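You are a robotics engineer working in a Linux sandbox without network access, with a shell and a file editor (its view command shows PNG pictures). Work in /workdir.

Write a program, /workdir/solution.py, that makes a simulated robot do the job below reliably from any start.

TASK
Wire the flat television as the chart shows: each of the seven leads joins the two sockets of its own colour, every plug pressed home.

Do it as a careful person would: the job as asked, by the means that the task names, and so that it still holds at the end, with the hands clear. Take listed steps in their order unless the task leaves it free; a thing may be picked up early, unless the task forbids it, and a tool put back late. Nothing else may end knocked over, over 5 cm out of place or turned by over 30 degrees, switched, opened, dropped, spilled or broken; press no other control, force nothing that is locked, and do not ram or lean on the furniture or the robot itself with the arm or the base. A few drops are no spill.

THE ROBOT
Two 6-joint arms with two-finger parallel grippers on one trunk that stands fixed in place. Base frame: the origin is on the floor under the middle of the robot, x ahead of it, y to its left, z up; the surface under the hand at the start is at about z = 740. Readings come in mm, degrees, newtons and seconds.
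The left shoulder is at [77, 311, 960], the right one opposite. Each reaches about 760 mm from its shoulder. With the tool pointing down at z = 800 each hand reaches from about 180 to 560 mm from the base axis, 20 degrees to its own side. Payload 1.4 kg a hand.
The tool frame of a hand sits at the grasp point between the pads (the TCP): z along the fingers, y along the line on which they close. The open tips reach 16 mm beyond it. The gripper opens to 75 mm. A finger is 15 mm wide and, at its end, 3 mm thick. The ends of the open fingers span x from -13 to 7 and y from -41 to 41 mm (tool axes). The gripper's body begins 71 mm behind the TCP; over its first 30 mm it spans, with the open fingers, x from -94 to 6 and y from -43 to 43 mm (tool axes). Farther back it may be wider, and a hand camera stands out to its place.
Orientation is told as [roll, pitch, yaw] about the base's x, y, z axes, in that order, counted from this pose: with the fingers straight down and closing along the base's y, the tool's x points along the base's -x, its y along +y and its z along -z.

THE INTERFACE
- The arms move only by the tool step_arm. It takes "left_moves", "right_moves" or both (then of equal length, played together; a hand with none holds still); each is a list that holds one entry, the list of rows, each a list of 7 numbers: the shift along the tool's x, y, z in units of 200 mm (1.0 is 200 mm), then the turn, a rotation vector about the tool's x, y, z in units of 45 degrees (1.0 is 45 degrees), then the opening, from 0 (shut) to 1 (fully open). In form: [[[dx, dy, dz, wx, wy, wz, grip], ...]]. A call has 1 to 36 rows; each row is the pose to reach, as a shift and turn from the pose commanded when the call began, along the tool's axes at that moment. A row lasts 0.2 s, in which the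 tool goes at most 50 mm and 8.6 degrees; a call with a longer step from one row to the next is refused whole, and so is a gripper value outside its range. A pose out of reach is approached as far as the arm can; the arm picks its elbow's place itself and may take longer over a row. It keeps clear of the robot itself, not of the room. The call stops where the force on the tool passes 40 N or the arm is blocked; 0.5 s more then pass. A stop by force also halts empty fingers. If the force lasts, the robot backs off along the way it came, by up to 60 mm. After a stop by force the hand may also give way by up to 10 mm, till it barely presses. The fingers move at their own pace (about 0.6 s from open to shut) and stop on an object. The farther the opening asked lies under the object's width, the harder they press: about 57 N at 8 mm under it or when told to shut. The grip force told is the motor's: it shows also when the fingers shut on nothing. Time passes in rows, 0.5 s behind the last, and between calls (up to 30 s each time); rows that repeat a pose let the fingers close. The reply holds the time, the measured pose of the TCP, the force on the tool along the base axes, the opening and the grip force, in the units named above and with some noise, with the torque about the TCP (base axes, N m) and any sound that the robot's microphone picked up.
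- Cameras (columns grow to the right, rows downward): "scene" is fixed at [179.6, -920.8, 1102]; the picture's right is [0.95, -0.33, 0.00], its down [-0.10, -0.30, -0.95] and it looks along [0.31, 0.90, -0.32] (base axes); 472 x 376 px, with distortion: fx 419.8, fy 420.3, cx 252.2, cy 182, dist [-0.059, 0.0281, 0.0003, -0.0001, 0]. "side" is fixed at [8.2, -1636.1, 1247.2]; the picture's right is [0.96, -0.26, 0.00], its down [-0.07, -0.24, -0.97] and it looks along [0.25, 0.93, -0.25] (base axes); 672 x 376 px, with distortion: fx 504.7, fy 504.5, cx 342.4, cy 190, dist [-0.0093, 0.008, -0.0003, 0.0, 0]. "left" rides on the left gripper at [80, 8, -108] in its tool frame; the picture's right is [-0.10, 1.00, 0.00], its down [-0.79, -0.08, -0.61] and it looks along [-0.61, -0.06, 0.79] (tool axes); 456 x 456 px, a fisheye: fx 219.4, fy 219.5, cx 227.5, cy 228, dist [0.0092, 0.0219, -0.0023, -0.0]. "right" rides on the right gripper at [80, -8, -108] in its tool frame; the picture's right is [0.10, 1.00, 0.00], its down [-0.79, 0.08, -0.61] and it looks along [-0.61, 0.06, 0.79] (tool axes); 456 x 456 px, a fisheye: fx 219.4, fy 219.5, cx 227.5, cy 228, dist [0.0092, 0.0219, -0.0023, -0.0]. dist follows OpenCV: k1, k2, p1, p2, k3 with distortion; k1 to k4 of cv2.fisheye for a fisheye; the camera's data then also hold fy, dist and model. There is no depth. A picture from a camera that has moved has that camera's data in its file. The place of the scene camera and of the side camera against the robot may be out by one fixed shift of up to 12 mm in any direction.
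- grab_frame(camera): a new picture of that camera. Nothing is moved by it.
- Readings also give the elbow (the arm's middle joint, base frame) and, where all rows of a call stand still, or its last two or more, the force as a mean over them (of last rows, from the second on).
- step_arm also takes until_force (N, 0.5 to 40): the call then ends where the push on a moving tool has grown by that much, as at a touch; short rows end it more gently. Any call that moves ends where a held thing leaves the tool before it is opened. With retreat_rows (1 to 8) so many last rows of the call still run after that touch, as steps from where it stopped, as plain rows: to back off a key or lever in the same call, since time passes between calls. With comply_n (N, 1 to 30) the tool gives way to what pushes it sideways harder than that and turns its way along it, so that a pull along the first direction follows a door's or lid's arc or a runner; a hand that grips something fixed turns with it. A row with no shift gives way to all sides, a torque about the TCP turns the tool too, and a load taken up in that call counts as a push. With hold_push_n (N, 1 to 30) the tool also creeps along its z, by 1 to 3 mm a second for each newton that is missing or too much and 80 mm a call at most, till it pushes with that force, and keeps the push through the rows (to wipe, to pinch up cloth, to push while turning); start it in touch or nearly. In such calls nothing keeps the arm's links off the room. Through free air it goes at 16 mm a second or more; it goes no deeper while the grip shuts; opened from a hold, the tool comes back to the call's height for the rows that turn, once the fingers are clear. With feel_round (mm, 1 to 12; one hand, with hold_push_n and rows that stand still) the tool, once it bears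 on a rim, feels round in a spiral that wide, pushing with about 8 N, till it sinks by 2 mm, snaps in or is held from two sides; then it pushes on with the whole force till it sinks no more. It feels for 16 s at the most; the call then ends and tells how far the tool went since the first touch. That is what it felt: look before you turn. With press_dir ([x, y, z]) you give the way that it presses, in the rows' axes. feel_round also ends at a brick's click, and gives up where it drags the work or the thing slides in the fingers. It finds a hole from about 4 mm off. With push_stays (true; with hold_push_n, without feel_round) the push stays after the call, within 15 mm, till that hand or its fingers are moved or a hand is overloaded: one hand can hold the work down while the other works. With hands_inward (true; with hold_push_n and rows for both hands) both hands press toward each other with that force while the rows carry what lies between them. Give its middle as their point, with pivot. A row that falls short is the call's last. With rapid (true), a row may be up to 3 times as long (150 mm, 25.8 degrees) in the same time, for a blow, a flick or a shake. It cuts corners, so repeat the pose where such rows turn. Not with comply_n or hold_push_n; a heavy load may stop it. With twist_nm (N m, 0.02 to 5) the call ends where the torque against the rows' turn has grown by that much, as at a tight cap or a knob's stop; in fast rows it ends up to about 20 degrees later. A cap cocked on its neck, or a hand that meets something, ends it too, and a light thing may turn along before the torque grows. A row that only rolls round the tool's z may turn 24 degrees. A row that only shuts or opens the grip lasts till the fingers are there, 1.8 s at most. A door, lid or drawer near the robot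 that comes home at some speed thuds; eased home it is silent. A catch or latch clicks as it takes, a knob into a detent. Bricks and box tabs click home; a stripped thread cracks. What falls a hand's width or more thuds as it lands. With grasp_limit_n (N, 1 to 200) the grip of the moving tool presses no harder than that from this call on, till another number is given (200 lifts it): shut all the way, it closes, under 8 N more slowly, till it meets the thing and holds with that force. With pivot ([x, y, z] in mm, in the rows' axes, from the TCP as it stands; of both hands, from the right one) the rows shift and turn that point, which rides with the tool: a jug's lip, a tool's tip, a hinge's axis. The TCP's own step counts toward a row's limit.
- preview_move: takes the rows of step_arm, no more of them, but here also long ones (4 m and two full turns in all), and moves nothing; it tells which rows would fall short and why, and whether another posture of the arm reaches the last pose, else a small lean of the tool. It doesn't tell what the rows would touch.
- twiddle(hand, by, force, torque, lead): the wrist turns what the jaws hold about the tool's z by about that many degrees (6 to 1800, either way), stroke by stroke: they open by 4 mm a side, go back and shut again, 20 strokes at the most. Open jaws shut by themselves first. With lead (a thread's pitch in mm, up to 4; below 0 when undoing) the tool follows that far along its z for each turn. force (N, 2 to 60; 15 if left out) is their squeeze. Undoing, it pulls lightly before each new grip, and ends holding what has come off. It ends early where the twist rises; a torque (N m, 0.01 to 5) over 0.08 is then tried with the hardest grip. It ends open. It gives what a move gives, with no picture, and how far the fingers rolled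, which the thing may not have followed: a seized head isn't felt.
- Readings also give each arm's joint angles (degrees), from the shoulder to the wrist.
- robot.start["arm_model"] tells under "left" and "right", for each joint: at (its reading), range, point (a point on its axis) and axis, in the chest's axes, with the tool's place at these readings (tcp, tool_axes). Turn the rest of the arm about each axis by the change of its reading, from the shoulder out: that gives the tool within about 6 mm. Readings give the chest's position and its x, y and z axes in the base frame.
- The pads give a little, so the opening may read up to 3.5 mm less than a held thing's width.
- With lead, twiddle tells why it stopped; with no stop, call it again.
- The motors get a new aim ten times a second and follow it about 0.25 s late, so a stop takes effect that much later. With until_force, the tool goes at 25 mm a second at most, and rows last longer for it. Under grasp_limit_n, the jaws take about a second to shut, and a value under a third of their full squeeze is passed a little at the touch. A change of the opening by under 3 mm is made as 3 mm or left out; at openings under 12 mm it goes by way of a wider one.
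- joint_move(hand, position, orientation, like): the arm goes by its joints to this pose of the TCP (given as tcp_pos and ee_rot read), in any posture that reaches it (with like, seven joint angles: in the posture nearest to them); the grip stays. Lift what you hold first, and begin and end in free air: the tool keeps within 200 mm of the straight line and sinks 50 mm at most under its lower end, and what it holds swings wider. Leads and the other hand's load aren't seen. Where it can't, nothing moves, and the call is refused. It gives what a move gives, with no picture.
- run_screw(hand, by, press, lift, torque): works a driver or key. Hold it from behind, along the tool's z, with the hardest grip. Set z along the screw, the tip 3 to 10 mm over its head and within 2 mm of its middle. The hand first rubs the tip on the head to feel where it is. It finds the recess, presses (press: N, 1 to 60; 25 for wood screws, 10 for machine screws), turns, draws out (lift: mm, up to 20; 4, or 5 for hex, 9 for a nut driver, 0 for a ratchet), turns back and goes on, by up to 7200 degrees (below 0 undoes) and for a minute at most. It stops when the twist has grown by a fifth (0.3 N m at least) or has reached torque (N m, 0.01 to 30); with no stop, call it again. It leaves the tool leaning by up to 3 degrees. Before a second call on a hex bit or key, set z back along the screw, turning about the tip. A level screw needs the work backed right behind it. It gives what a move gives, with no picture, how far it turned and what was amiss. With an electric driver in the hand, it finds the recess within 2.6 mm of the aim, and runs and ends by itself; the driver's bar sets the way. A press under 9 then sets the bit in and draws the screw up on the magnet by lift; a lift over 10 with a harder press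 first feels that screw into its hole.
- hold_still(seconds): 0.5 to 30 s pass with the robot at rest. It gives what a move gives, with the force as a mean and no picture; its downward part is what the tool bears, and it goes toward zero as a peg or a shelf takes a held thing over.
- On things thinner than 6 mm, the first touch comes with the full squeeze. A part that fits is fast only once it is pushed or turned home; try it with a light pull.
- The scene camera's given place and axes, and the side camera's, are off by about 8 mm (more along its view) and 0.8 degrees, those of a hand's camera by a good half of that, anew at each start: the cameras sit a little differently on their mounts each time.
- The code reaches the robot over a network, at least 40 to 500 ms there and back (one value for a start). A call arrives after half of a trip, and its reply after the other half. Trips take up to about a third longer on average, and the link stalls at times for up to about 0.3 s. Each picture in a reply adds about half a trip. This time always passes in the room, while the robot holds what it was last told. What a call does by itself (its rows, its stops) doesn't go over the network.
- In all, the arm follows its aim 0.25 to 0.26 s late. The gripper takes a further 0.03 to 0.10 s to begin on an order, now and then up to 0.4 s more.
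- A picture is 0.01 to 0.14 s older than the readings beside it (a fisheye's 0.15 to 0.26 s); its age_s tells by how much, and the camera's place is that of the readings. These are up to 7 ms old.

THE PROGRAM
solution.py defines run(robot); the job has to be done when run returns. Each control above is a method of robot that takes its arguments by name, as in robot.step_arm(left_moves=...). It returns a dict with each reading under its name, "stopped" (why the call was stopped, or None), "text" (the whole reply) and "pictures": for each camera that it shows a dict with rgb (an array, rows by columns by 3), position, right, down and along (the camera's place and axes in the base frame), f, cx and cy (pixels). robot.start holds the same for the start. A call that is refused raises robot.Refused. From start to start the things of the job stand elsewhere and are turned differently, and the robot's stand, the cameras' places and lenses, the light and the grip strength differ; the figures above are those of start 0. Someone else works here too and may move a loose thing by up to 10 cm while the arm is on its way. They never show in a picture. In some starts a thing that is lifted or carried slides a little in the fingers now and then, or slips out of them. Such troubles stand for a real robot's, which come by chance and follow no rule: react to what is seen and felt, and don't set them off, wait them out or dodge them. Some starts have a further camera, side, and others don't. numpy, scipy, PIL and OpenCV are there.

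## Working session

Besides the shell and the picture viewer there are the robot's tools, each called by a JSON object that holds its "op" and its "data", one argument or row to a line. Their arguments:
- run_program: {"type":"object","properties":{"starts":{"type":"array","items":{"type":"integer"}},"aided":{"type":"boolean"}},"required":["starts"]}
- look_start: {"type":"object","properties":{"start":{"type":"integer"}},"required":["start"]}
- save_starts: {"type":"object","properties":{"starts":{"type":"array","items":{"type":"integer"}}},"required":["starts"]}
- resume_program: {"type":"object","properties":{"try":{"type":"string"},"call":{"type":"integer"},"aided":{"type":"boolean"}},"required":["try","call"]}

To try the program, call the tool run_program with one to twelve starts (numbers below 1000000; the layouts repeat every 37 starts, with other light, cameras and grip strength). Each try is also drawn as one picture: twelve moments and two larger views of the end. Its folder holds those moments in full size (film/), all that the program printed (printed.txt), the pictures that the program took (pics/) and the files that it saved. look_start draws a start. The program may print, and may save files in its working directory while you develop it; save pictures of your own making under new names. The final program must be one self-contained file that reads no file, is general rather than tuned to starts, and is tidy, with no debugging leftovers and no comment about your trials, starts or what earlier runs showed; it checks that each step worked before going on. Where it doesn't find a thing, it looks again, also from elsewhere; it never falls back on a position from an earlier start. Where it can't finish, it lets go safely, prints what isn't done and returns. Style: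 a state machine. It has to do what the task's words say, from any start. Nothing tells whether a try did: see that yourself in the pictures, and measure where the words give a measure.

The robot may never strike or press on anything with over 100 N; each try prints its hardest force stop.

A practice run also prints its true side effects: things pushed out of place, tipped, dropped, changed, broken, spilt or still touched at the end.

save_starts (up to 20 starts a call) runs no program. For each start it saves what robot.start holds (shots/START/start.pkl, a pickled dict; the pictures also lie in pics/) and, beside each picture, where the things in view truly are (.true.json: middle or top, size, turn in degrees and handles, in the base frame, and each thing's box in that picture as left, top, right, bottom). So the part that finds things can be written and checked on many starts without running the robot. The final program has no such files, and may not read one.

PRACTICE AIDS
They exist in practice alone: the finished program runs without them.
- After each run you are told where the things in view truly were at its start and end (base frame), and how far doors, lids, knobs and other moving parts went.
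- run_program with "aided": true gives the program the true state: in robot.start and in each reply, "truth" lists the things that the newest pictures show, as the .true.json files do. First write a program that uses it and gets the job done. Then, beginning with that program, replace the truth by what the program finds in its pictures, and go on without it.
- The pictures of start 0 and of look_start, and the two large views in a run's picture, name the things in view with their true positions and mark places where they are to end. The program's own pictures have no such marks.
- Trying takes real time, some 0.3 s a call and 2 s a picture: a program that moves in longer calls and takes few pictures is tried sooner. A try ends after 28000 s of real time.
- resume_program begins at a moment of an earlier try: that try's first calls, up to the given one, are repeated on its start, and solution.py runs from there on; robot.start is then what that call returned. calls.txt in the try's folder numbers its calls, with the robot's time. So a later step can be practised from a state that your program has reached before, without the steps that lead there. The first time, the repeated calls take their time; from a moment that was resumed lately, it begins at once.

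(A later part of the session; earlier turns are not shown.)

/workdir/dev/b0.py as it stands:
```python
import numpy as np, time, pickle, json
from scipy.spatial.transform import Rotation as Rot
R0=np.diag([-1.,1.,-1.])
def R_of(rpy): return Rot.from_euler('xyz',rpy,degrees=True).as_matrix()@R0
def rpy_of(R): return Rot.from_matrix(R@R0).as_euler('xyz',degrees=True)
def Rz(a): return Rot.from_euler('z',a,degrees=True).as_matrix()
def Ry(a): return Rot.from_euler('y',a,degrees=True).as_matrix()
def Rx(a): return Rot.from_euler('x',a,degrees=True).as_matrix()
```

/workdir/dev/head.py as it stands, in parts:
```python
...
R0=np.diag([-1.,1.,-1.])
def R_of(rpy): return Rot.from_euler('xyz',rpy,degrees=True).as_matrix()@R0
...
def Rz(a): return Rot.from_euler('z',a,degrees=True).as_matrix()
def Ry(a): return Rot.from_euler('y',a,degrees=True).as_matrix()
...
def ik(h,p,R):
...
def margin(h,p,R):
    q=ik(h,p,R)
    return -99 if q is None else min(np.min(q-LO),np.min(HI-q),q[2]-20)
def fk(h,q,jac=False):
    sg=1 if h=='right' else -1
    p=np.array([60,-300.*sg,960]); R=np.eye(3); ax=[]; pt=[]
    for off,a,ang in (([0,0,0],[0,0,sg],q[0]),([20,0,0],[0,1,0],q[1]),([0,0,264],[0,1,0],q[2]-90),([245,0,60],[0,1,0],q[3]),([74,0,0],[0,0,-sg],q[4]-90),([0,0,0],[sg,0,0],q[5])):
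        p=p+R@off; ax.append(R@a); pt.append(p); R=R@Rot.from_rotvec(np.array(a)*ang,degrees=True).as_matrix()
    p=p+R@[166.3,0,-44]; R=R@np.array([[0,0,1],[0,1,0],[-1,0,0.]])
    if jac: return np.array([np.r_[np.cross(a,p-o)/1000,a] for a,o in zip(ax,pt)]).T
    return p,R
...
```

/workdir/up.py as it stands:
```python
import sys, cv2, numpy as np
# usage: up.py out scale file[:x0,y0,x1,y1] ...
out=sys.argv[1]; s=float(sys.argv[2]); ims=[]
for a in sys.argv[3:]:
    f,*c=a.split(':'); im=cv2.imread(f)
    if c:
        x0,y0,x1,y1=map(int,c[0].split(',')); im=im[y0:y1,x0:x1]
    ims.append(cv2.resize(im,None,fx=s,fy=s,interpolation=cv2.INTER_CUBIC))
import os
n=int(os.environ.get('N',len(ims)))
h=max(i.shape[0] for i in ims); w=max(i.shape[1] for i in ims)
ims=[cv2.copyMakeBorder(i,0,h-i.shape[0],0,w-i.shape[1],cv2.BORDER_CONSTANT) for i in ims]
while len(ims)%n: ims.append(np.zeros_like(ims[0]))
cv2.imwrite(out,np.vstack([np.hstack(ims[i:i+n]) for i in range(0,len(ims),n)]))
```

{"op": "resume_program", "data": {
  "try": "006_start2",
  "call": 34,
  "aided": true
}}

```text
start 2: the program ran to its end; ended at 211 s after 81 calls; force stops 0; side effects: flat red a is still touched; picture: runs/015_start2/film.png
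truly, at the start (base frame, mm): brown lead middle [291.0, -249.0, 744.0]; brown plug middle [195.0, -192.0, 748.0], turned -123.0 degrees; brown plug middle [387.0, -302.0, 748.0], turned -120.0 degrees; orange lead middle [419.0, 484.0, 744.0]; orange plug middle [304.0, 448.0, 748.0], turned -72.0 degrees; orange plug middle [534.0, 521.0, 748.0], turned -73.0 degrees; red lead middle [423.0, -359.0, 744.0]; red plug middle [299.0, -326.0, 748.0], turned -105.0 degrees; red plug middle [546.0, -392.0, 748.0], turned -105.0 degrees; blue lead middle [393.0, 283.0, 744.0]; blue plug middle [271.0, 285.0, 748.0], turned -91.0 degrees; blue plug middle [514.0, 280.0, 748.0], turned -91.0 degrees; yellow lead middle [327.0, 366.0, 744.0]; yellow plug middle [200.0, 376.0, 748.0], turned -94.0 degrees; yellow plug middle [455.0, 357.0, 748.0], turned -94.0 degrees; white lead middle [367.0, -230.0, 744.0]
truly, at the end (base frame, mm): brown lead middle [291.0, -249.0, 744.0]; brown plug middle [195.0, -192.0, 748.0], turned -123.0 degrees; brown plug middle [387.0, -302.0, 748.0], turned -120.0 degrees; orange lead middle [419.0, 484.0, 744.0]; orange plug middle [304.0, 448.0, 748.0], turned -72.0 degrees; orange plug middle [534.0, 521.0, 748.0], turned -73.0 degrees; red lead middle [444.0, 36.0, 816.0]; red plug middle [424.0, -44.0, 799.0], turned 0.0 degrees; red plug middle [445.0, 30.0, 772.0], turned -11.0 degrees; blue lead middle [393.0, 283.0, 744.0]; blue plug middle [271.0, 285.0, 748.0], turned -91.0 degrees; blue plug middle [514.0, 280.0, 748.0], turned -91.0 degrees; yellow lead middle [327.0, 366.0, 744.0]; yellow plug middle [200.0, 376.0, 748.0], turned -94.0 degrees; yellow plug middle [455.0, 357.0, 748.0], turned -94.0 degrees; white lead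 middle [367.0, -230.0, 744.0]
 11)
     [0, 2, -5] [-3.  -3.8  0.8] [-3.7 -3.6  0.6] [2.0, -0.4, 4.8] (-4.0, 12)  
     [4, 3, -6] [11.9 -2.8  2.8] [13.  -3.6  3. ] [-1.2, -1.4, 2.2] (-4.0, 12)  
(-4, -5, 11, 0) at [-2.7 -4.8  2.8] (1.0, 11)
     [0, 2, -5] [-4.8 -4.9  0.8] [-5.9 -5.1  1.3] [0.2, -1.8, 4.1] (1.0, 12)  
     [4, 3, -6] [13.3 -2.9  2.8] [13.3 -3.7  3.6] [-2.0, -1.8, 1.2] (1.0, 12)  
(-1, -1, 11, 0) at [-0.8 -0.9  0.8] (1.0, 12)
     [0, 2, -5] [ 0.3 -0.9  0.8] [-0.1 -1.   1.1] [0.0, -0.5, 2.6] (1.0, 11)  
     [4, 3, -6] [ 0.4 -0.9  0.8] [ 2.  -1.9  1.1] [-3.0, -1.5, 3.3] (1.0, 12)  
     [1, 10, -11] [ 0.4  0.2 -0.2] [-0.6  2.1  0.2] [-3.4, -8.7, 8.6] (1.0, 11)  
     [0, 6, -13] [ 0.2  0.4 -0.5] [-1.4  0.8 -2.1] [0.5, -6.2, 12.4] (1.0, 2)  
     [0, 3, -20] [ 0.1 -0.8 -6.5] [ -3.1  -2.8 -10.9] [-1.2, -3.0, 17.9] (1.0, 2) SNAP 
    out 25 [21.6 23.5 41.7] (3.0, 8) ['heard: pop']
(-2, -3, 11, 8) at [-6.8 -7.1  0.8] (8.0, 13)
     [0, 2, -5] [-6.8 -7.2  0.8] [-7.2 -7.8  0.7] [-0.2, -1.6, 4.6] (8.0, 13)  
     [4, 3, -6] [-6.7 -7.2  0.8] [-5.1 -8.5  0.6] [-1.6, -2.0, 6.2] (8.0, 13)  
     [1, 10, -11] [-3.4  1.1  0.8] [-4.1  2.1  0.5] [-2.6, -7.0, 9.2] (9.0, 12)  
     [0, 6, -13] [-2.7  1.4  0.5] [-5.   1.4 -2. ] [1.7, -5.4, 11.9] (8.0, 2)  
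     [0, 3, -20] [-2.8  1.3  0.5] [-7.7 -2.3 -5.9] [2.8, -1.3, 18.8] (8.0, 1)  
     [0, 2, -27] [-3.6  1.3  0.5] [-9.4 -4.6 -9.4] [1.9, 0.5, 26.6] (9.0, 1)  
     [0, 2, -35] [-3.7  0.2  0.5] [-10.2  -6.9 -14.1] [4.2, 1.0, 32.3] (9.0, 1)  
(-2, -3, 8, 0) at [-5.  -5.3  0.7] (0.0, 9)
     [0, 2, -5] [-5.  -5.4  0.7] [-5.6 -5.3  0.7] [-2.3, -3.6, 5.0] (0.0, 9)  
     [4, 3, -6] [ 1.5 -6.5 -0.3] [ 2.  -7.   0.1] [-5.8, -2.6, 3.6] (1.0, 10)  
     [1, 10, -11] [ 0.6 -0.4 -1.3] [-0.5  1.5 -1.8] [-0.6, -7.4, 9.4] (1.0, 9)  
     [0, 6, -13] [ 0.4  0.3 -2.5] [-1.5  0.6 -3.8] [1.0, -5.3, 11.7] (1.0, 2)  
     [0, 3, -20] [ 0.3 -0.8 -6.5] [ -2.8  -2.8 -11.2] [2.5, -0.2, 17.8] (1.0, 2) SNAP 
    out 30 [ 48.2  54.7 125.6] (6.0, 23) ['heard: pop']
(-2, -3, 15, 0) at [-4.9 -4.8  1. ] (0.0, 16)
     [0, 2, -5] [-5.  -4.8  1. ] [-4.7 -4.1  1. ] [0.7, -2.1, 4.3] (0.0, 16)  
     [4, 3, -6] [ 1.5 -3.9  1. ] [ 3.2 -3.6  0.7] [-5.0, -3.6, 3.9] (1.0, 16)  
     [1, 10, -11] [ 0.5  0.3 -0. ] [ 0.3  3.  -0.2] [-1.8, -7.2, 9.4] (1.0, 15)  
     [0, 6, -13] [ 0.3  0.5 -1.5] [-0.9  1.5 -2.8] [1.5, -5.6, 12.6] (1.0, 1)  
     [0, 3, -20] [ 0.3 -0.7 -6.5] [ -2.4  -2.6 -11.1] [1.8, 0.4, 14.6] (0.0, 1) SNAP 
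    out 25 [29.4 30.7 58.8] (4.0, 12) ['heard: pop']
```

```bash
cd /workdir; cat runs/015_start2/printed.txt | cut -c1-300 | head -40
```

```text
(-2, -3, 11, 0) at [-1.7 -3.8  0.8] (1.0, 11)
     [0, 2, -5] [-1.8 -3.8  0.8] [-2.1 -2.9  0.7] [-2.4, -2.4, 4.0] (1.0, 11)  
     [4, 3, -6] [ 1.5 -2.9  0.8] [ 3.3 -3.8  0.2] [-4.6, -3.0, 4.8] (1.0, 11)  
     [1, 10, -11] [ 0.5  0.3 -0.3] [-0.3  2.7 -0.2] [-2.2, -7.6, 9.4] (1.0, 11)  
     [0, 6, -13] [ 0.2  0.4 -0.5] [-1.6  1.6 -2.3] [0.4, -5.4, 12.8] (1.0, 2)  
     [0, 3, -20] [ 0.1 -0.7 -6.5] [ -2.9  -2.7 -11.2] [1.6, -1.8, 16.1] (1.0, 2) SNAP 
    out 25 [43.2 37.7 89.1] (4.0, 17) ['heard: pop']
(-2, -3, 11, 4) at [-1.6 -2.9  1.8] (5.0, 11)
     [0, 2, -5] [-2.6 -2.9  0.8] [-2.4 -3.1  0.8] [0.6, -1.1, 4.2] (5.0, 11)  
     [4, 3, -6] [16.4 -0.9  1.8] [17.4 -2.5  1.8] [-3.5, -0.3, 1.2] (5.0, 12)  
(-2, -3, 11, -4) at [-3.  -4.8  1.8] (-4.0, 11)
     [0, 2, -5] [-3.  -3.8  0.8] [-3.7 -3.6  0.6] [2.0, -0.4, 4.8] (-4.0, 12)  
     [4, 3, -6] [11.9 -2.8  2.8] [13.  -3.6  3. ] [-1.2, -1.4, 2.2] (-4.0, 12)  
(-4, -5, 11, 0) at [-2.7 -4.8  2.8] (1.0, 11)
     [0, 2, -5] [-4.8 -4.9  0.8] [-5.9 -5.1  1.3] [0.2, -1.8, 4.1] (1.0, 12)  
     [4, 3, -6] [13.3 -2.9  2.8] [13.3 -3.7  3.6] [-2.0, -1.8, 1.2] (1.0, 12)  
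(-1, -1, 11, 0) at [-0.8 -0.9  0.8] (1.0, 12)
     [0, 2, -5] [ 0.3 -0.9  0.8] [-0.1 -1.   1.1] [0.0, -0.5, 2.6] (1.0, 11)  
     [4, 3, -6] [ 0.4 -0.9  0.8] [ 2.  -1.9  1.1] [-3.0, -1.5, 3.3] (1.0, 12)  
     [1, 10, -11] [ 0.4  0.2 -0.2] [-0.6  2.1  0.2] [-3.4, -8.7, 8.6] (1.0, 11)  
     [0, 6, -13] [ 0.2  0.4 -0.5] [-1.4  0.8 -2.1] [0.5, -6.2, 12.4] (1.0, 2)  
     [0, 3, -20] [ 0.1 -0.8 -6.5] [ -3.1  -2.8 -10.9] [-1.2, -3.0, 17.9] (1.0, 2) SNAP 
    out 25 [21.6 23.5 41.7] (3.0, 8) ['heard: pop']
(-2, -3, 11, 8) at [-6.8 -7.1  0.8] (8.0, 13)
     [0, 2, -5] [-6.8 -7.2  0.8] [-7.2 -7.8  0.7] [-0.2, -1.6, 4.6] (8.0, 13)  
     [4, 3, -6] [-6.7 -7.2  0.8] [-5.1 -8.5  0.6] [-1.6, -2.0, 6.2] (8.0, 13)  
     [1, 10, -11] [-3.4  1.1  0.8] [-4.1  2.1  0.5] [-2.6, -7.0, 9.2] (9.0, 12)  
     [0, 6, -13] [-2.7  1.4  0.5] [-5.   1.4 -2. ] [1.7, -5.4, 11.9] (8.0, 2)  
     [0, 3, -20] [-2.8  1.3  0.5] [-7.7 -2.3 -5.9] [2.8, -1.3, 18.8] (8.0, 1)  
     [0, 2, -27] [-3.6  1.3  0.5] [-9.4 -4.6 -9.4] [1.9, 0.5, 26.6] (9.0, 1)  
     [0, 2, -35] [-3.7  0.2  0.5] [-10.2  -6.9 -14.1] [4.2, 1.0, 32.3] (9.0, 1)  
(-2, -3, 8, 0) at [-5.  -5.3  0.7] (0.0, 9)
     [0, 2, -5] [-5.  -5.4  0.7] [-5.6 -5.3  0.7] [-2.3, -3.6, 5.0] (0.0, 9)  
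     [4, 3, -6] [ 1.5 -6.5 -0.3] [ 2.  -7.   0.1] [-5.8, -2.6, 3.6] (1.0, 10)  
     [1, 10, -11] [ 0.6 -0.4 -1.3] [-0.5  1.5 -1.8] [-0.6, -7.4, 9.4] (1.0, 9)  
     [0, 6, -13] [ 0.4  0.3 -2.5] [-1.5  0.6 -3.8] [1.0, -5.3, 11.7] (1.0, 2)  
     [0, 3, -20] [ 0.3 -0.8 -6.5] [ -2.8  -2.8 -11.2] [2.5, -0.2, 17.8] (1.0, 2) SNAP 
    out 30 [ 48.2  54.7 125.6] (6.0, 23) ['heard: pop']
(-2, -3, 15, 0) at [-4.9 -4.8  1. ] (0.0, 16)
     [0, 2, -5] [-5.  -4.8  1. ] [-4.7 -4.1  1. ] [0.7, -2.1, 4.3] (0.0, 16)  
```

```bash
cd /workdir; cat > dev/base3.py <<'EOF'
np.set_printoptions(precision=1,suppress=True,linewidth=200)
HH=('left','right')
K=np.array([80,80,80,10,10,10.])
def T(yaw,th,roll=0): return Rz(yaw)@Ry(-th)@R0@Rz(roll)
class Bot:
    def __init__(s,robot):
        s.r=robot; s.last=robot.start; s.truth=robot.start.get('truth')
        s.grip={h:(0 if s.last[h+'_gripper_force']>5 else min(1,s.last[h+'_finger_gap']/75)) for h in HH}
        s.qc={h:s.q(h) for h in HH}; s.mid={h:np.array([0,-.5,-.3,.2,0,0]) for h in HH}
    def pose(s,h): return np.array(s.last[h+'_tcp_pos'],float),R_of(s.last[h+'_ee_rot'])
    def q(s,h): return np.array(s.last[h+'_joint angles'])[[0,1,3,4,5,6]]
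    def gap(s,h): return s.last[h+'_finger_gap']
    def extra(s): return [l for l in s.last['text'].split('\n') if not l.startswith(('time_s','left_','right_','chest','left j','right j'))]
    def show(s,h,tag=''):
        r=s.last
        print(tag,'t',r['time_s'],h[0],r[h+'_tcp_pos'],r[h+'_ee_rot'],'F',r[h+'_force'],'gap',r[h+'_finger_gap'],r[h+'_gripper_force'],'lag',s.qc[h]-s.q(h),s.extra() or '')
    def pic(s,*cs):
        for c in cs:
            rep=s.r.grab_frame(camera=c); s.truth=rep.get('truth') or s.truth
        return rep['pictures'][c]
    def dense(s,h,Q,step=40):
        out=[]; c=s.qc[h]
        for q in Q:
            n=1
            while True:
                P=[fk(h,c+(q-c)*k/n) for k in range(n+1)]
                if all(np.linalg.norm(a[0]-b[0])<step and Rot.from_matrix(a[1].T@b[1]).magnitude()<np.radians(8) for a,b in zip(P,P[1:])): break
                n+=1
            out+=[c+(q-c)*k/n for k in range(1,n+1)]; c=q
        return out
    def go(s,tag=None,step=40,kw={},**paths):
        D={h:s.dense(h,Q,step) for h,Q in paths.items()}; n=max(map(len,D.values()))
        D={h:Q+Q[-1:]*(n-len(Q)) for h,Q in D.items()}
        for i in range(0,n,36):
            mv={}
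            for h,Q in D.items():
                p0,Rc=fk(h,s.qc[h])
                mv[h+'_moves']=[[[float(x) for x in (*(Rc.T@(p-p0)/200),*(Rot.from_matrix(Rc.T@R).as_rotvec(degrees=True)/45),s.grip[h])] for p,R in (fk(h,q) for q in Q[i:i+36])]]
            s.last=rep=s.r.step_arm(**mv,**kw); s.truth=rep.get('truth') or s.truth
            for h,Q in D.items(): s.qc[h]=s.q(h) if rep['stopped'] else Q[i:i+36][-1]
            if rep['stopped']: break
        if tag is not None or rep['stopped']:
            for h in D: s.show(h,tag)
        return rep
    def move(s,h,p,R,tag=None,hold=1,**k):
        q=ik(h,np.array(p,float),R)+s.mid[h]; return s.go(tag,**k,**{h:[q]*(1+hold)})
    def fine(s,h,p,R,tag=None,gain=.5):
        sg=np.array([1,1,1,-1,1,1.]); A=np.array([1.5,3.5,3,3.5,3,2.5]); db=np.array([.4,1.1,.8,.8,.8,.6])
        qd=ik(h,np.array(p,float),R); qc=qd+s.mid[h]+sg*db
        s.go(tag,**{h:[qc-sg*A]*2+[qc-sg*A*k for k in (.5,.3,.15)]+[qc]*3}); s.mid[h]=s.mid[h]-gain*(s.q(h)-qd)
    def setgrip(s,h,mm,tag=None,**kw):
        s.grip[h]=min(1,mm/75); return s.go(tag,kw=kw,**{h:[s.qc[h]]})
    def plug(s,col,near):
        c=[t for t in s.truth if t['name']==col+' plug']
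        return min(c,key=lambda t:np.linalg.norm(np.array(t['centre'])-near))
    def plugs(s,col): return [(t['centre'],t['yaw'],t.get('tilt')) for t in s.truth if t['name']==col+' plug']
EOF
cat dev/b0.py dev/kin0.py dev/base3.py > dev/head.py
cat > dev/x1.py <<'EOF'
def run(robot):
    b=Bot(robot); h='left'
    b.grip[h]=25/75
    b.move(h,[308,284,850],T(0,0)); b.pic(h)
    b.fine(h,[308,284,775],T(0,0)); b.pic(h)
    b.move(h,[308,284,748],T(0,0),tag='down',hold=2); b.pic(h)
    b.setgrip(h,0,tag='shut'); b.pic(h); print(b.plugs('blue'))
    b.move(h,[308,284,850],T(0,0),tag='up'); b.pic(h); print(b.plugs('blue'))
    b.move(h,[330,250,1000],T(-20,40),tag='up'); b.pic(h); print(b.plugs('blue'))
    b.go('hand',left=[ik(h,[400,60,1010],T(-70,75))]*2,right=[ik('right',[420,-60,1000],T(80,40))]*2)
    for i in range(5):
        b.pic('right'); print(b.plugs('blue'))
    b.pic('left','side','scene')
    robot.hold_still(seconds=3); b.pic('right'); print(b.plugs('blue'))
EOF
cat dev/head.py dev/x1.py > solution.py
```

```text
(no output)
```

{"op": "run_program", "data": {
  "starts": [2],
  "aided": true
}}

```text
start 2: the program ran to its end; ended at 25 s after 23 calls; force stops 0; side effects: flat blue lead is still touched; picture: runs/016_start2/film.png
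truly, at the start (base frame, mm): brown lead middle [291.0, -249.0, 744.0]; brown plug middle [195.0, -192.0, 748.0], turned -123.0 degrees; brown plug middle [387.0, -302.0, 748.0], turned -120.0 degrees; orange lead middle [419.0, 484.0, 744.0]; orange plug middle [304.0, 448.0, 748.0], turned -72.0 degrees; orange plug middle [534.0, 521.0, 748.0], turned -73.0 degrees; red lead middle [423.0, -359.0, 744.0]; red plug middle [299.0, -326.0, 748.0], turned -105.0 degrees; red plug middle [546.0, -392.0, 748.0], turned -105.0 degrees; blue lead middle [393.0, 283.0, 744.0]; blue plug middle [271.0, 285.0, 748.0], turned -91.0 degrees; blue plug middle [514.0, 280.0, 748.0], turned -91.0 degrees; yellow lead middle [327.0, 366.0, 744.0]; yellow plug middle [200.0, 376.0, 748.0], turned -94.0 degrees; yellow plug middle [455.0, 357.0, 748.0], turned -94.0 degrees; white lead middle [367.0, -230.0, 744.0]
truly, at the end (base frame, mm): brown lead middle [291.0, -249.0, 744.0]; brown plug middle [195.0, -192.0, 748.0], turned -123.0 degrees; brown plug middle [387.0, -302.0, 748.0], turned -120.0 degrees; orange lead middle [419.0, 484.0, 744.0]; orange plug middle [304.0, 448.0, 748.0], turned -72.0 degrees; orange plug middle [534.0, 521.0, 748.0], turned -73.0 degrees; red lead middle [423.0, -359.0, 744.0]; red plug middle [299.0, -326.0, 748.0], turned -105.0 degrees; red plug middle [546.0, -392.0, 748.0], turned -105.0 degrees; blue lead middle [416.0, 31.0, 962.0]; blue plug middle [398.0, 67.0, 971.0], turned -154.0 degrees; blue plug middle [425.0, 17.0, 852.0], turned -149.0 degrees; yellow lead middle [327.0, 366.0, 744.0]; yellow plug middle [200.0, 376.0, 748.0], turned -94.0 degrees; yellow plug middle [455.0, 357.0, 748.0], turned -94.0 degrees; white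 lead middle [367.0, -230.0, 744.0]
down t 6.7 l [312.6, 284.5, 755.7] [-0.1, -0.8, 0.1] F [0.2, 0.7, 3.9] gap 25.5 0.1 lag [ 0.2  1.1  0.3 -1.  -0.   0.2] 
shut t 8.4 l [313.1, 284.3, 755.7] [-0.2, -0.9, 0.1] F [2.2, -0.2, 4.1] gap 1.5 58.0 lag [ 0.3  1.1  0.3 -0.9  0.2  0.1] 
[([271.0, 285.0, 748.0], -93.0, 90), ([514.0, 280.0, 748.0], -91.0, 90)]
up t 10.5 l [306.0, 284.4, 846.3] [-0.2, -0.4, 0.1] F [-0.2, -0.2, -1.8] gap 1.5 57.9 lag [ 0.2  0.  -1.6  1.6  0.2  0.1] 
[([261.0, 284.0, 832.0], -91.0, 77), ([485.0, 281.0, 751.0], -93.0, 65)]
up t 13.3 l [329.5, 252.3, 1004.4] [-0.1, -39.8, -18.7] F [2.3, 0.8, 3.0] gap 1.5 57.6 lag [ 0.2 -0.3  0.8 -1.  -0.6 -0.9] 
[([303.0, 259.0, 967.0], -118.0, 40), ([443.0, 176.0, 868.0], -111.0, 31)]
hand t 17.2 l [401.6, 63.3, 1017.1] [0.6, -74.7, -69.2] F [0.3, 1.6, 3.0] gap 1.5 58.0 lag [ 0.1  1.2  0.8 -1.8 -1.2 -0.3] 
hand t 17.2 r [418.6, -61.5, 990.2] [2.2, -37.8, 77.6] F [3.8, 2.0, 1.1] gap 75.0 0.1 lag [-0.3 -1.6  0.8 -1.3 -1.2 -1. ] 
[([399.0, 68.0, 972.0], -145.0, 13), ([456.0, 18.0, 861.0], -139.0, 6)]
[([398.0, 68.0, 972.0], -148.0, 13), ([445.0, 17.0, 858.0], -143.0, 3)]
[([398.0, 68.0, 972.0], -150.0, 13), ([438.0, 16.0, 857.0], -145.0, 2)]
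[([398.0, 68.0, 972.0], -151.0, 12), ([434.0, 15.0, 856.0], -146.0, 1)]
[([398.0, 68.0, 972.0], -152.0, 12), ([431.0, 15.0, 856.0], -147.0, 1)]
[([398.0, 67.0, 971.0], -154.0, 12), ([425.0, 17.0, 852.0], -149.0, 2)]
```

```bash
cd /workdir; ls runs/016_start2/pics/*.png | xargs -n1 basename | tr '\n' ' '; P=runs/016_start2/pics; L=($(ls $P/*_left.png)); R=($(ls $P/*_right.png)); N=3 python3 up.py v/a.png 1.3 ${L[2]} ${L[4]} ${L[5]} ${L[7]} ${R[-1]} $(ls $P/*_side.png | tail -1):150,0,606,376
```

```text
000_left.png 000_right.png 000_scene.png 000_side.png 002_left.png 004_left.png 007_left.png 009_left.png 012_left.png 014_left.png 017_right.png 018_right.png 019_right.png 020_right.png 021_right.png 022_left.png 023_side.png 024_scene.png 026_right.png 
```

View /workdir/v/a.png

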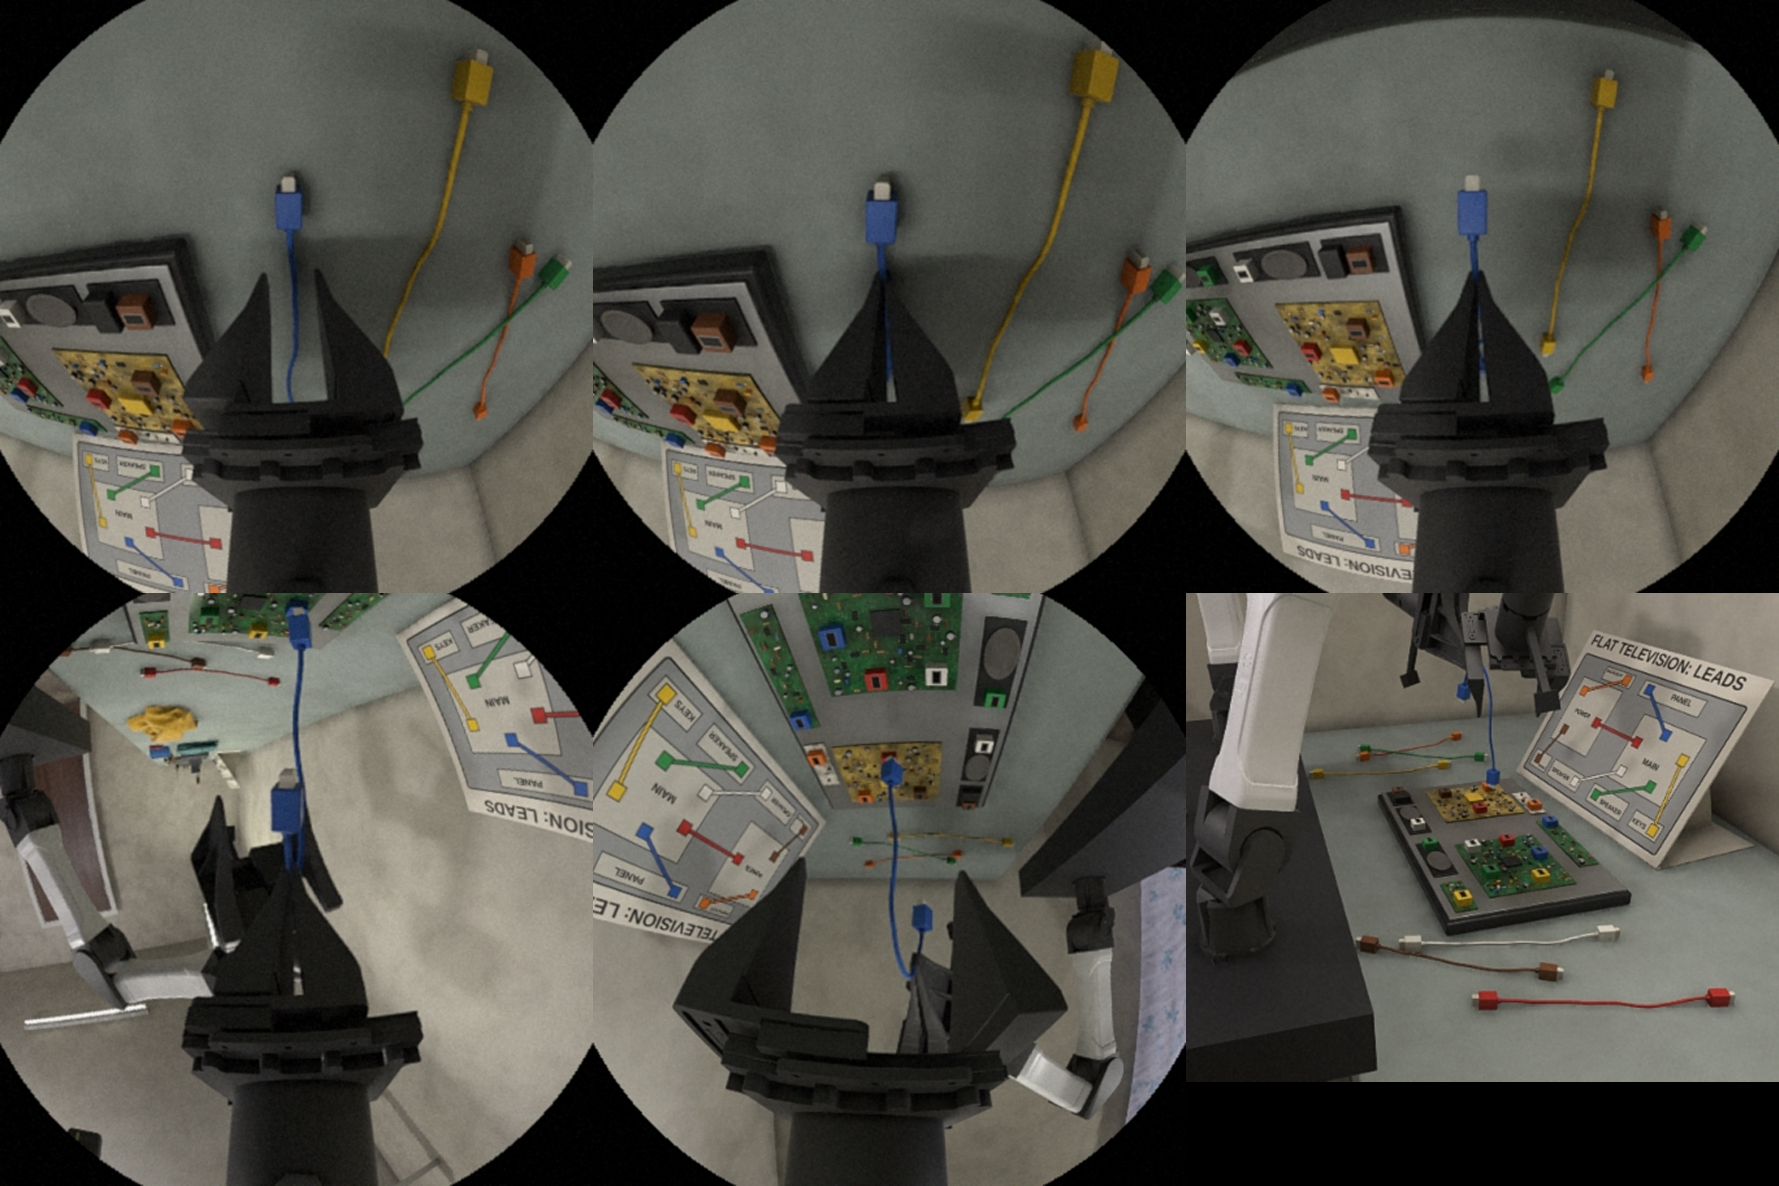

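```bash
cd /workdir; cat > dev/x1.py <<'EOF'
def run(robot):
    b=Bot(robot); b.qc['left']=ik('left',[400,60,1010],T(-70,75)); b.qc['right']=ik('right',[420,-60,1000],T(80,40))
    b.grip['right']=30/75
    def take(P,a,Rh,Ri,name):
        # P plug centre, a axis
        ph=P-40*a-Rh@[-3,0,14]; pi=P-Ri@[-3,0,10]
        print(name,margin('left',ph,Rh),margin('right',pi,Ri))
        b.go('far',left=[ik('left',ph,Rh)+b.mid['left']]*2,right=[ik('right',pi-90*Ri[:,2],Ri)+b.mid['right']]*2)
        robot.hold_still(seconds=2)
        b.pic('left','right'); print(b.plugs('blue'))
        b.fine('right',pi-30*Ri[:,2],Ri,'near'); b.pic('left','right'); print(b.plugs('blue'))
        b.fine('right',pi,Ri,'at'); b.pic('left','right','side'); print(b.plugs('blue'),pi)
        b.move('right',pi-100*Ri[:,2],Ri)
    take(np.array([380,0,1000.]),np.array([0,0,-1.]),T(-45,88),T(45,40),'perp')
    Rh=T(-85,62); a=Rh[:,0]; Ri=T(95,66)
    take(np.array([340,0,1000.]),a,Rh,Ri,'facing')
EOF
cat dev/head.py dev/x1.py > solution.py; tail -3 runs/016_start2/calls.txt
```

```text
21 20.8 s grab_frame
22 24.8 s hold_still
23 25.1 s grab_frame
```

{"op": "resume_program", "data": {
  "try": "016_start2",
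  "call": 23,
  "aided": true
}}

```text
start 2: the program ran to its end; ended at 56 s after 24 calls; force stops 0; side effects: flat blue lead is still touched; picture: runs/017_start2/film.png
truly, at the start (base frame, mm): brown lead middle [291.0, -249.0, 744.0]; brown plug middle [195.0, -192.0, 748.0], turned -123.0 degrees; brown plug middle [387.0, -302.0, 748.0], turned -120.0 degrees; orange lead middle [419.0, 484.0, 744.0]; orange plug middle [304.0, 448.0, 748.0], turned -72.0 degrees; orange plug middle [534.0, 521.0, 748.0], turned -73.0 degrees; red lead middle [423.0, -359.0, 744.0]; red plug middle [299.0, -326.0, 748.0], turned -105.0 degrees; red plug middle [546.0, -392.0, 748.0], turned -105.0 degrees; blue lead middle [393.0, 283.0, 744.0]; blue plug middle [271.0, 285.0, 748.0], turned -91.0 degrees; blue plug middle [514.0, 280.0, 748.0], turned -91.0 degrees; yellow lead middle [327.0, 366.0, 744.0]; yellow plug middle [200.0, 376.0, 748.0], turned -94.0 degrees; yellow plug middle [455.0, 357.0, 748.0], turned -94.0 degrees; white lead middle [367.0, -230.0, 744.0]
truly, at the end (base frame, mm): brown lead middle [291.0, -249.0, 744.0]; brown plug middle [195.0, -192.0, 748.0], turned -123.0 degrees; brown plug middle [387.0, -302.0, 748.0], turned -120.0 degrees; orange lead middle [419.0, 484.0, 744.0]; orange plug middle [304.0, 448.0, 748.0], turned -72.0 degrees; orange plug middle [534.0, 521.0, 748.0], turned -73.0 degrees; red lead middle [423.0, -359.0, 744.0]; red plug middle [299.0, -326.0, 748.0], turned -105.0 degrees; red plug middle [546.0, -392.0, 748.0], turned -105.0 degrees; blue lead middle [339.0, -35.0, 980.0]; blue plug middle [333.0, 8.0, 997.0], turned -174.0 degrees; blue plug middle [342.0, -47.0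, 868.0], turned -168.0 degrees; yellow lead middle [327.0, 366.0, 744.0]; yellow plug middle [200.0, 376.0, 748.0], turned -94.0 degrees; yellow plug middle [455.0, 357.0, 748.0], turned -94.0 degrees; white lead middle [367.0, -230.0, 744.0]
perp 29.378314734709107 52.482791014653436
far t 27.3 l [372.0, 8.5, 1037.4] [8.5, -86.6, -54.5] F [4.3, -2.1, 0.4] gap 1.5 58.3 lag [ 0.6 -0.6  1.3 -2.7  1.6  0.7] 
far t 27.3 r [332.6, -47.2, 1078.9] [0.3, -40.1, 46.1] F [2.2, 0.8, 2.8] gap 30.3 0.1 lag [ 0.5 -0.7  0.8 -0.7  1.4  1.2] 
[([375.0, 7.0, 994.0], -126.0, 4), ([414.0, -21.0, 879.0], -122.0, 2)]
near t 33.5 r [360.0, -20.2, 1032.5] [0.2, -40.3, 44.6] F [1.4, -0.2, 2.1] gap 30.3 0.0 lag [ 0.4  0.9  0.9 -1.   0.8  0.4] 
[([375.0, 7.0, 994.0], -126.0, 4), ([413.0, -21.0, 878.0], -122.0, 2)]
at t 36.8 r [371.8, -7.6, 1014.6] [0.2, -40.7, 45.4] F [-2.0, -2.4, 5.8] gap 30.3 0.0 lag [ 0.5  1.8  1.2 -1.7  1.3  0.8] 
[([378.0, 17.0, 983.0], -125.0, 5), ([417.0, -11.0, 867.0], -121.0, 3)] [ 373.8   -6.2 1005.7]
facing 44.3977630872454 30.822517124323625
far t 42.6 l [338.5, -3.8, 1040.8] [1.5, -62.1, -85.5] F [-4.8, 1.7, -2.9] gap 1.5 57.8 lag [-0.4  0.8 -1.5  1.1 -1.1 -0.7] 
far t 42.6 r [353.4, -92.6, 1041.4] [-4.5, -64.6, 98.1] F [-2.0, 1.6, 1.0] gap 30.3 0.1 lag [-0.3  1.1  0.3  1.4 -1.7 -1.5] 
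[([332.0, 8.0, 996.0], -174.0, 22), ([341.0, -47.0, 866.0], -168.0, 3)]
near t 49.0 r [343.3, -37.2, 1010.1] [0.8, -65.9, 94.3] F [0.7, -1.1, 3.0] gap 30.3 0.1 lag [ 0.4  0.9  0.7 -0.8  1.   0.5] 
[([333.0, 8.0, 997.0], -174.0, 22), ([341.0, -47.0, 867.0], -168.0, 3)]
at t 52.4 r [341.1, -10.0, 999.3] [0.7, -66.0, 94.4] F [0.6, -1.2, 2.7] gap 30.3 0.0 lag [ 0.4  0.8  0.7 -0.8  1.1  0.5] 
[([333.0, 8.0, 997.0], -174.0, 22), ([342.0, -47.0, 867.0], -168.0, 3)] [ 340.9  -10.3 1001.3]
```

```bash
cd /workdir; P=runs/017_start2/pics; ls $P/*.png | xargs -n1 basename | tr '\n' ' '; L=($(ls $P/*_left.png)); R=($(ls $P/*_right.png)); N=3 python3 up.py v/a.png 1.3 ${L[-5]} ${L[-4]} ${R[-4]} ${L[-1]} ${R[-2]} ${R[-1]}
```

```text
028_right.png 032_left.png 033_right.png 035_left.png 036_right.png 039_left.png 040_right.png 041_side.png 046_left.png 047_right.png 050_left.png 051_right.png 053_left.png 054_right.png 055_side.png 
```

View /workdir/v/a.png

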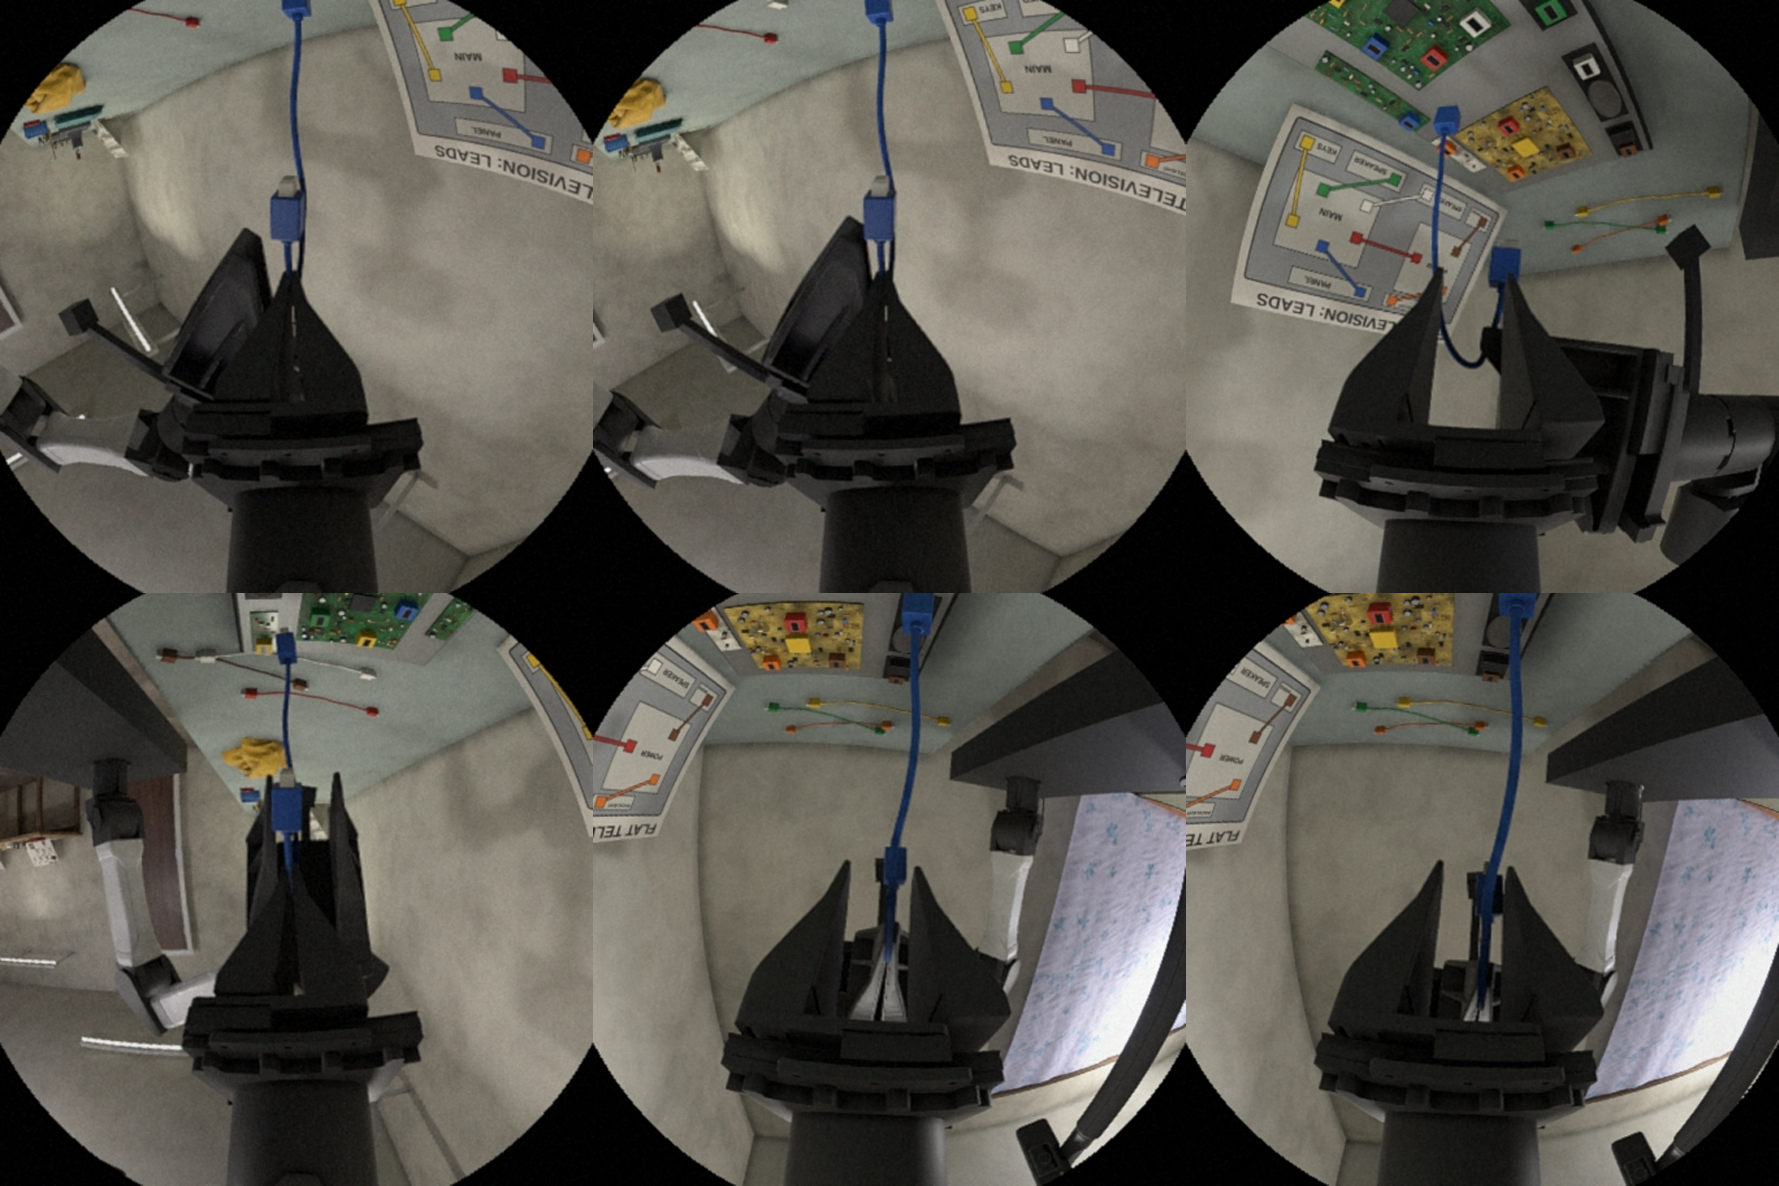

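```bash
cd /workdir; cat > dev/x1.py <<'EOF'
def run(robot):
    b=Bot(robot)
    b.pic('left','right')
    for g in (40,20,0):
        b.grip={h:g/75 for h in HH}; b.go(left=[b.qc['left']],right=[b.qc['right']]); b.pic('left','right'); print(b.gap('left'),b.gap('right'))
    Rl=T(0,60); pl=np.array([480,100,1000.])
    b.move('left',pl,Rl)
    for off,d in (([-20,0,-40],190),([0,0,-10],120),([-40,0,-130],230)):
        Rr=T(90,100); c=pl+Rl@off+[0,-d,0]
        b.move('right',c-Rr@[80,-8,-108]+[0,0,-50],Rr,hold=2); b.show('right'); b.show('left'); b.pic('right')
EOF
cat dev/head.py dev/x1.py > solution.py
```

```text
(no output)
```

{"op": "run_program", "data": {
  "starts": [2],
  "aided": true
}}

```text
start 2: the program ran to its end; ended at 20 s after 18 calls; force stops 0; side effects: none; picture: runs/018_start2/film.png
truly, at the start (base frame, mm): brown lead middle [291.0, -249.0, 744.0]; brown plug middle [195.0, -192.0, 748.0], turned -123.0 degrees; brown plug middle [387.0, -302.0, 748.0], turned -120.0 degrees; orange lead middle [419.0, 484.0, 744.0]; orange plug middle [304.0, 448.0, 748.0], turned -72.0 degrees; orange plug middle [534.0, 521.0, 748.0], turned -73.0 degrees; red lead middle [423.0, -359.0, 744.0]; red plug middle [299.0, -326.0, 748.0], turned -105.0 degrees; red plug middle [546.0, -392.0, 748.0], turned -105.0 degrees; blue lead middle [393.0, 283.0, 744.0]; blue plug middle [271.0, 285.0, 748.0], turned -91.0 degrees; blue plug middle [514.0, 280.0, 748.0], turned -91.0 degrees; yellow lead middle [327.0, 366.0, 744.0]; yellow plug middle [200.0, 376.0, 748.0], turned -94.0 degrees; yellow plug middle [455.0, 357.0, 748.0], turned -94.0 degrees; white lead middle [367.0, -230.0, 744.0]
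truly, at the end (base frame, mm): brown lead middle [291.0, -249.0, 744.0]; brown plug middle [195.0, -192.0, 748.0], turned -123.0 degrees; brown plug middle [387.0, -302.0, 748.0], turned -120.0 degrees; orange lead middle [419.0, 484.0, 744.0]; orange plug middle [304.0, 448.0, 748.0], turned -72.0 degrees; orange plug middle [534.0, 521.0, 748.0], turned -73.0 degrees; red lead middle [423.0, -359.0, 744.0]; red plug middle [299.0, -326.0, 748.0], turned -105.0 degrees; red plug middle [546.0, -392.0, 748.0], turned -105.0 degrees; blue lead middle [393.0, 283.0, 744.0]; blue plug middle [271.0, 285.0, 748.0], turned -91.0 degrees; blue plug middle [514.0, 280.0, 748.0], turned -91.0 degrees; yellow lead middle [327.0, 366.0, 744.0]; yellow plug middle [200.0, 376.0, 748.0], turned -94.0 degrees; yellow plug middle [455.0, 357.0, 748.0], turned -94.0 degrees; white lead middle [367.0, -230.0, 744.0]
39.9 39.9
20.1 20.1
0.0 0.0
 t 14.8 r [446.6, 3.6, 1101.3] [-176.4, -79.2, -94.0] F [-1.1, 1.8, 2.6] gap 0.0 44.4 lag [-0.2  1.2  0.6 -1.3 -0.9 -0.2] 
 t 14.8 l [480.9, 100.0, 1000.7] [1.0, -58.9, -1.4] F [4.7, -2.6, 0.4] gap 0.0 44.8 lag [ 0.3 -1.1  1.2 -1.7  0.8  0.5] 
 t 17.1 r [458.5, 67.8, 1064.3] [-172.7, -79.4, -96.5] F [-5.6, -3.3, 1.2] gap 0.0 45.1 lag [ 0.4  1.1 -0.9  1.2  1.1 -0.6] 
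 t 17.1 l [481.5, 103.3, 1000.2] [1.8, -59.1, -1.3] F [4.7, -1.8, 0.6] gap 0.0 44.4 lag [ 0.5 -1.1  1.  -1.7  0.1  0.4] 
 t 19.8 r [384.3, -34.5, 1150.7] [-179.0, -79.5, -91.5] F [3.7, 1.7, 0.8] gap 0.0 44.5 lag [-0.3 -1.3  1.  -0.1 -0.9  0. ] 
 t 19.8 l [481.4, 103.1, 1000.1] [1.8, -59.1, -1.3] F [3.9, -1.8, 1.4] gap 0.0 44.5 lag [ 0.4 -1.   1.  -1.7  0.1  0.4]
```

```bash
cd /workdir; P=runs/018_start2/pics; ls $P/*.png | xargs -n1 basename | tr '\n' ' '; L=($(ls $P/*_left.png)); R=($(ls $P/*_right.png)); N=3 python3 up.py v/a.png 1.3  ${R[-3]} ${R[-2]} ${R[-1]}
```

```text
000_left.png 000_right.png 000_scene.png 000_side.png 001_left.png 002_right.png 004_left.png 005_right.png 007_left.png 008_right.png 011_left.png 012_right.png 016_right.png 018_right.png 020_right.png 
```

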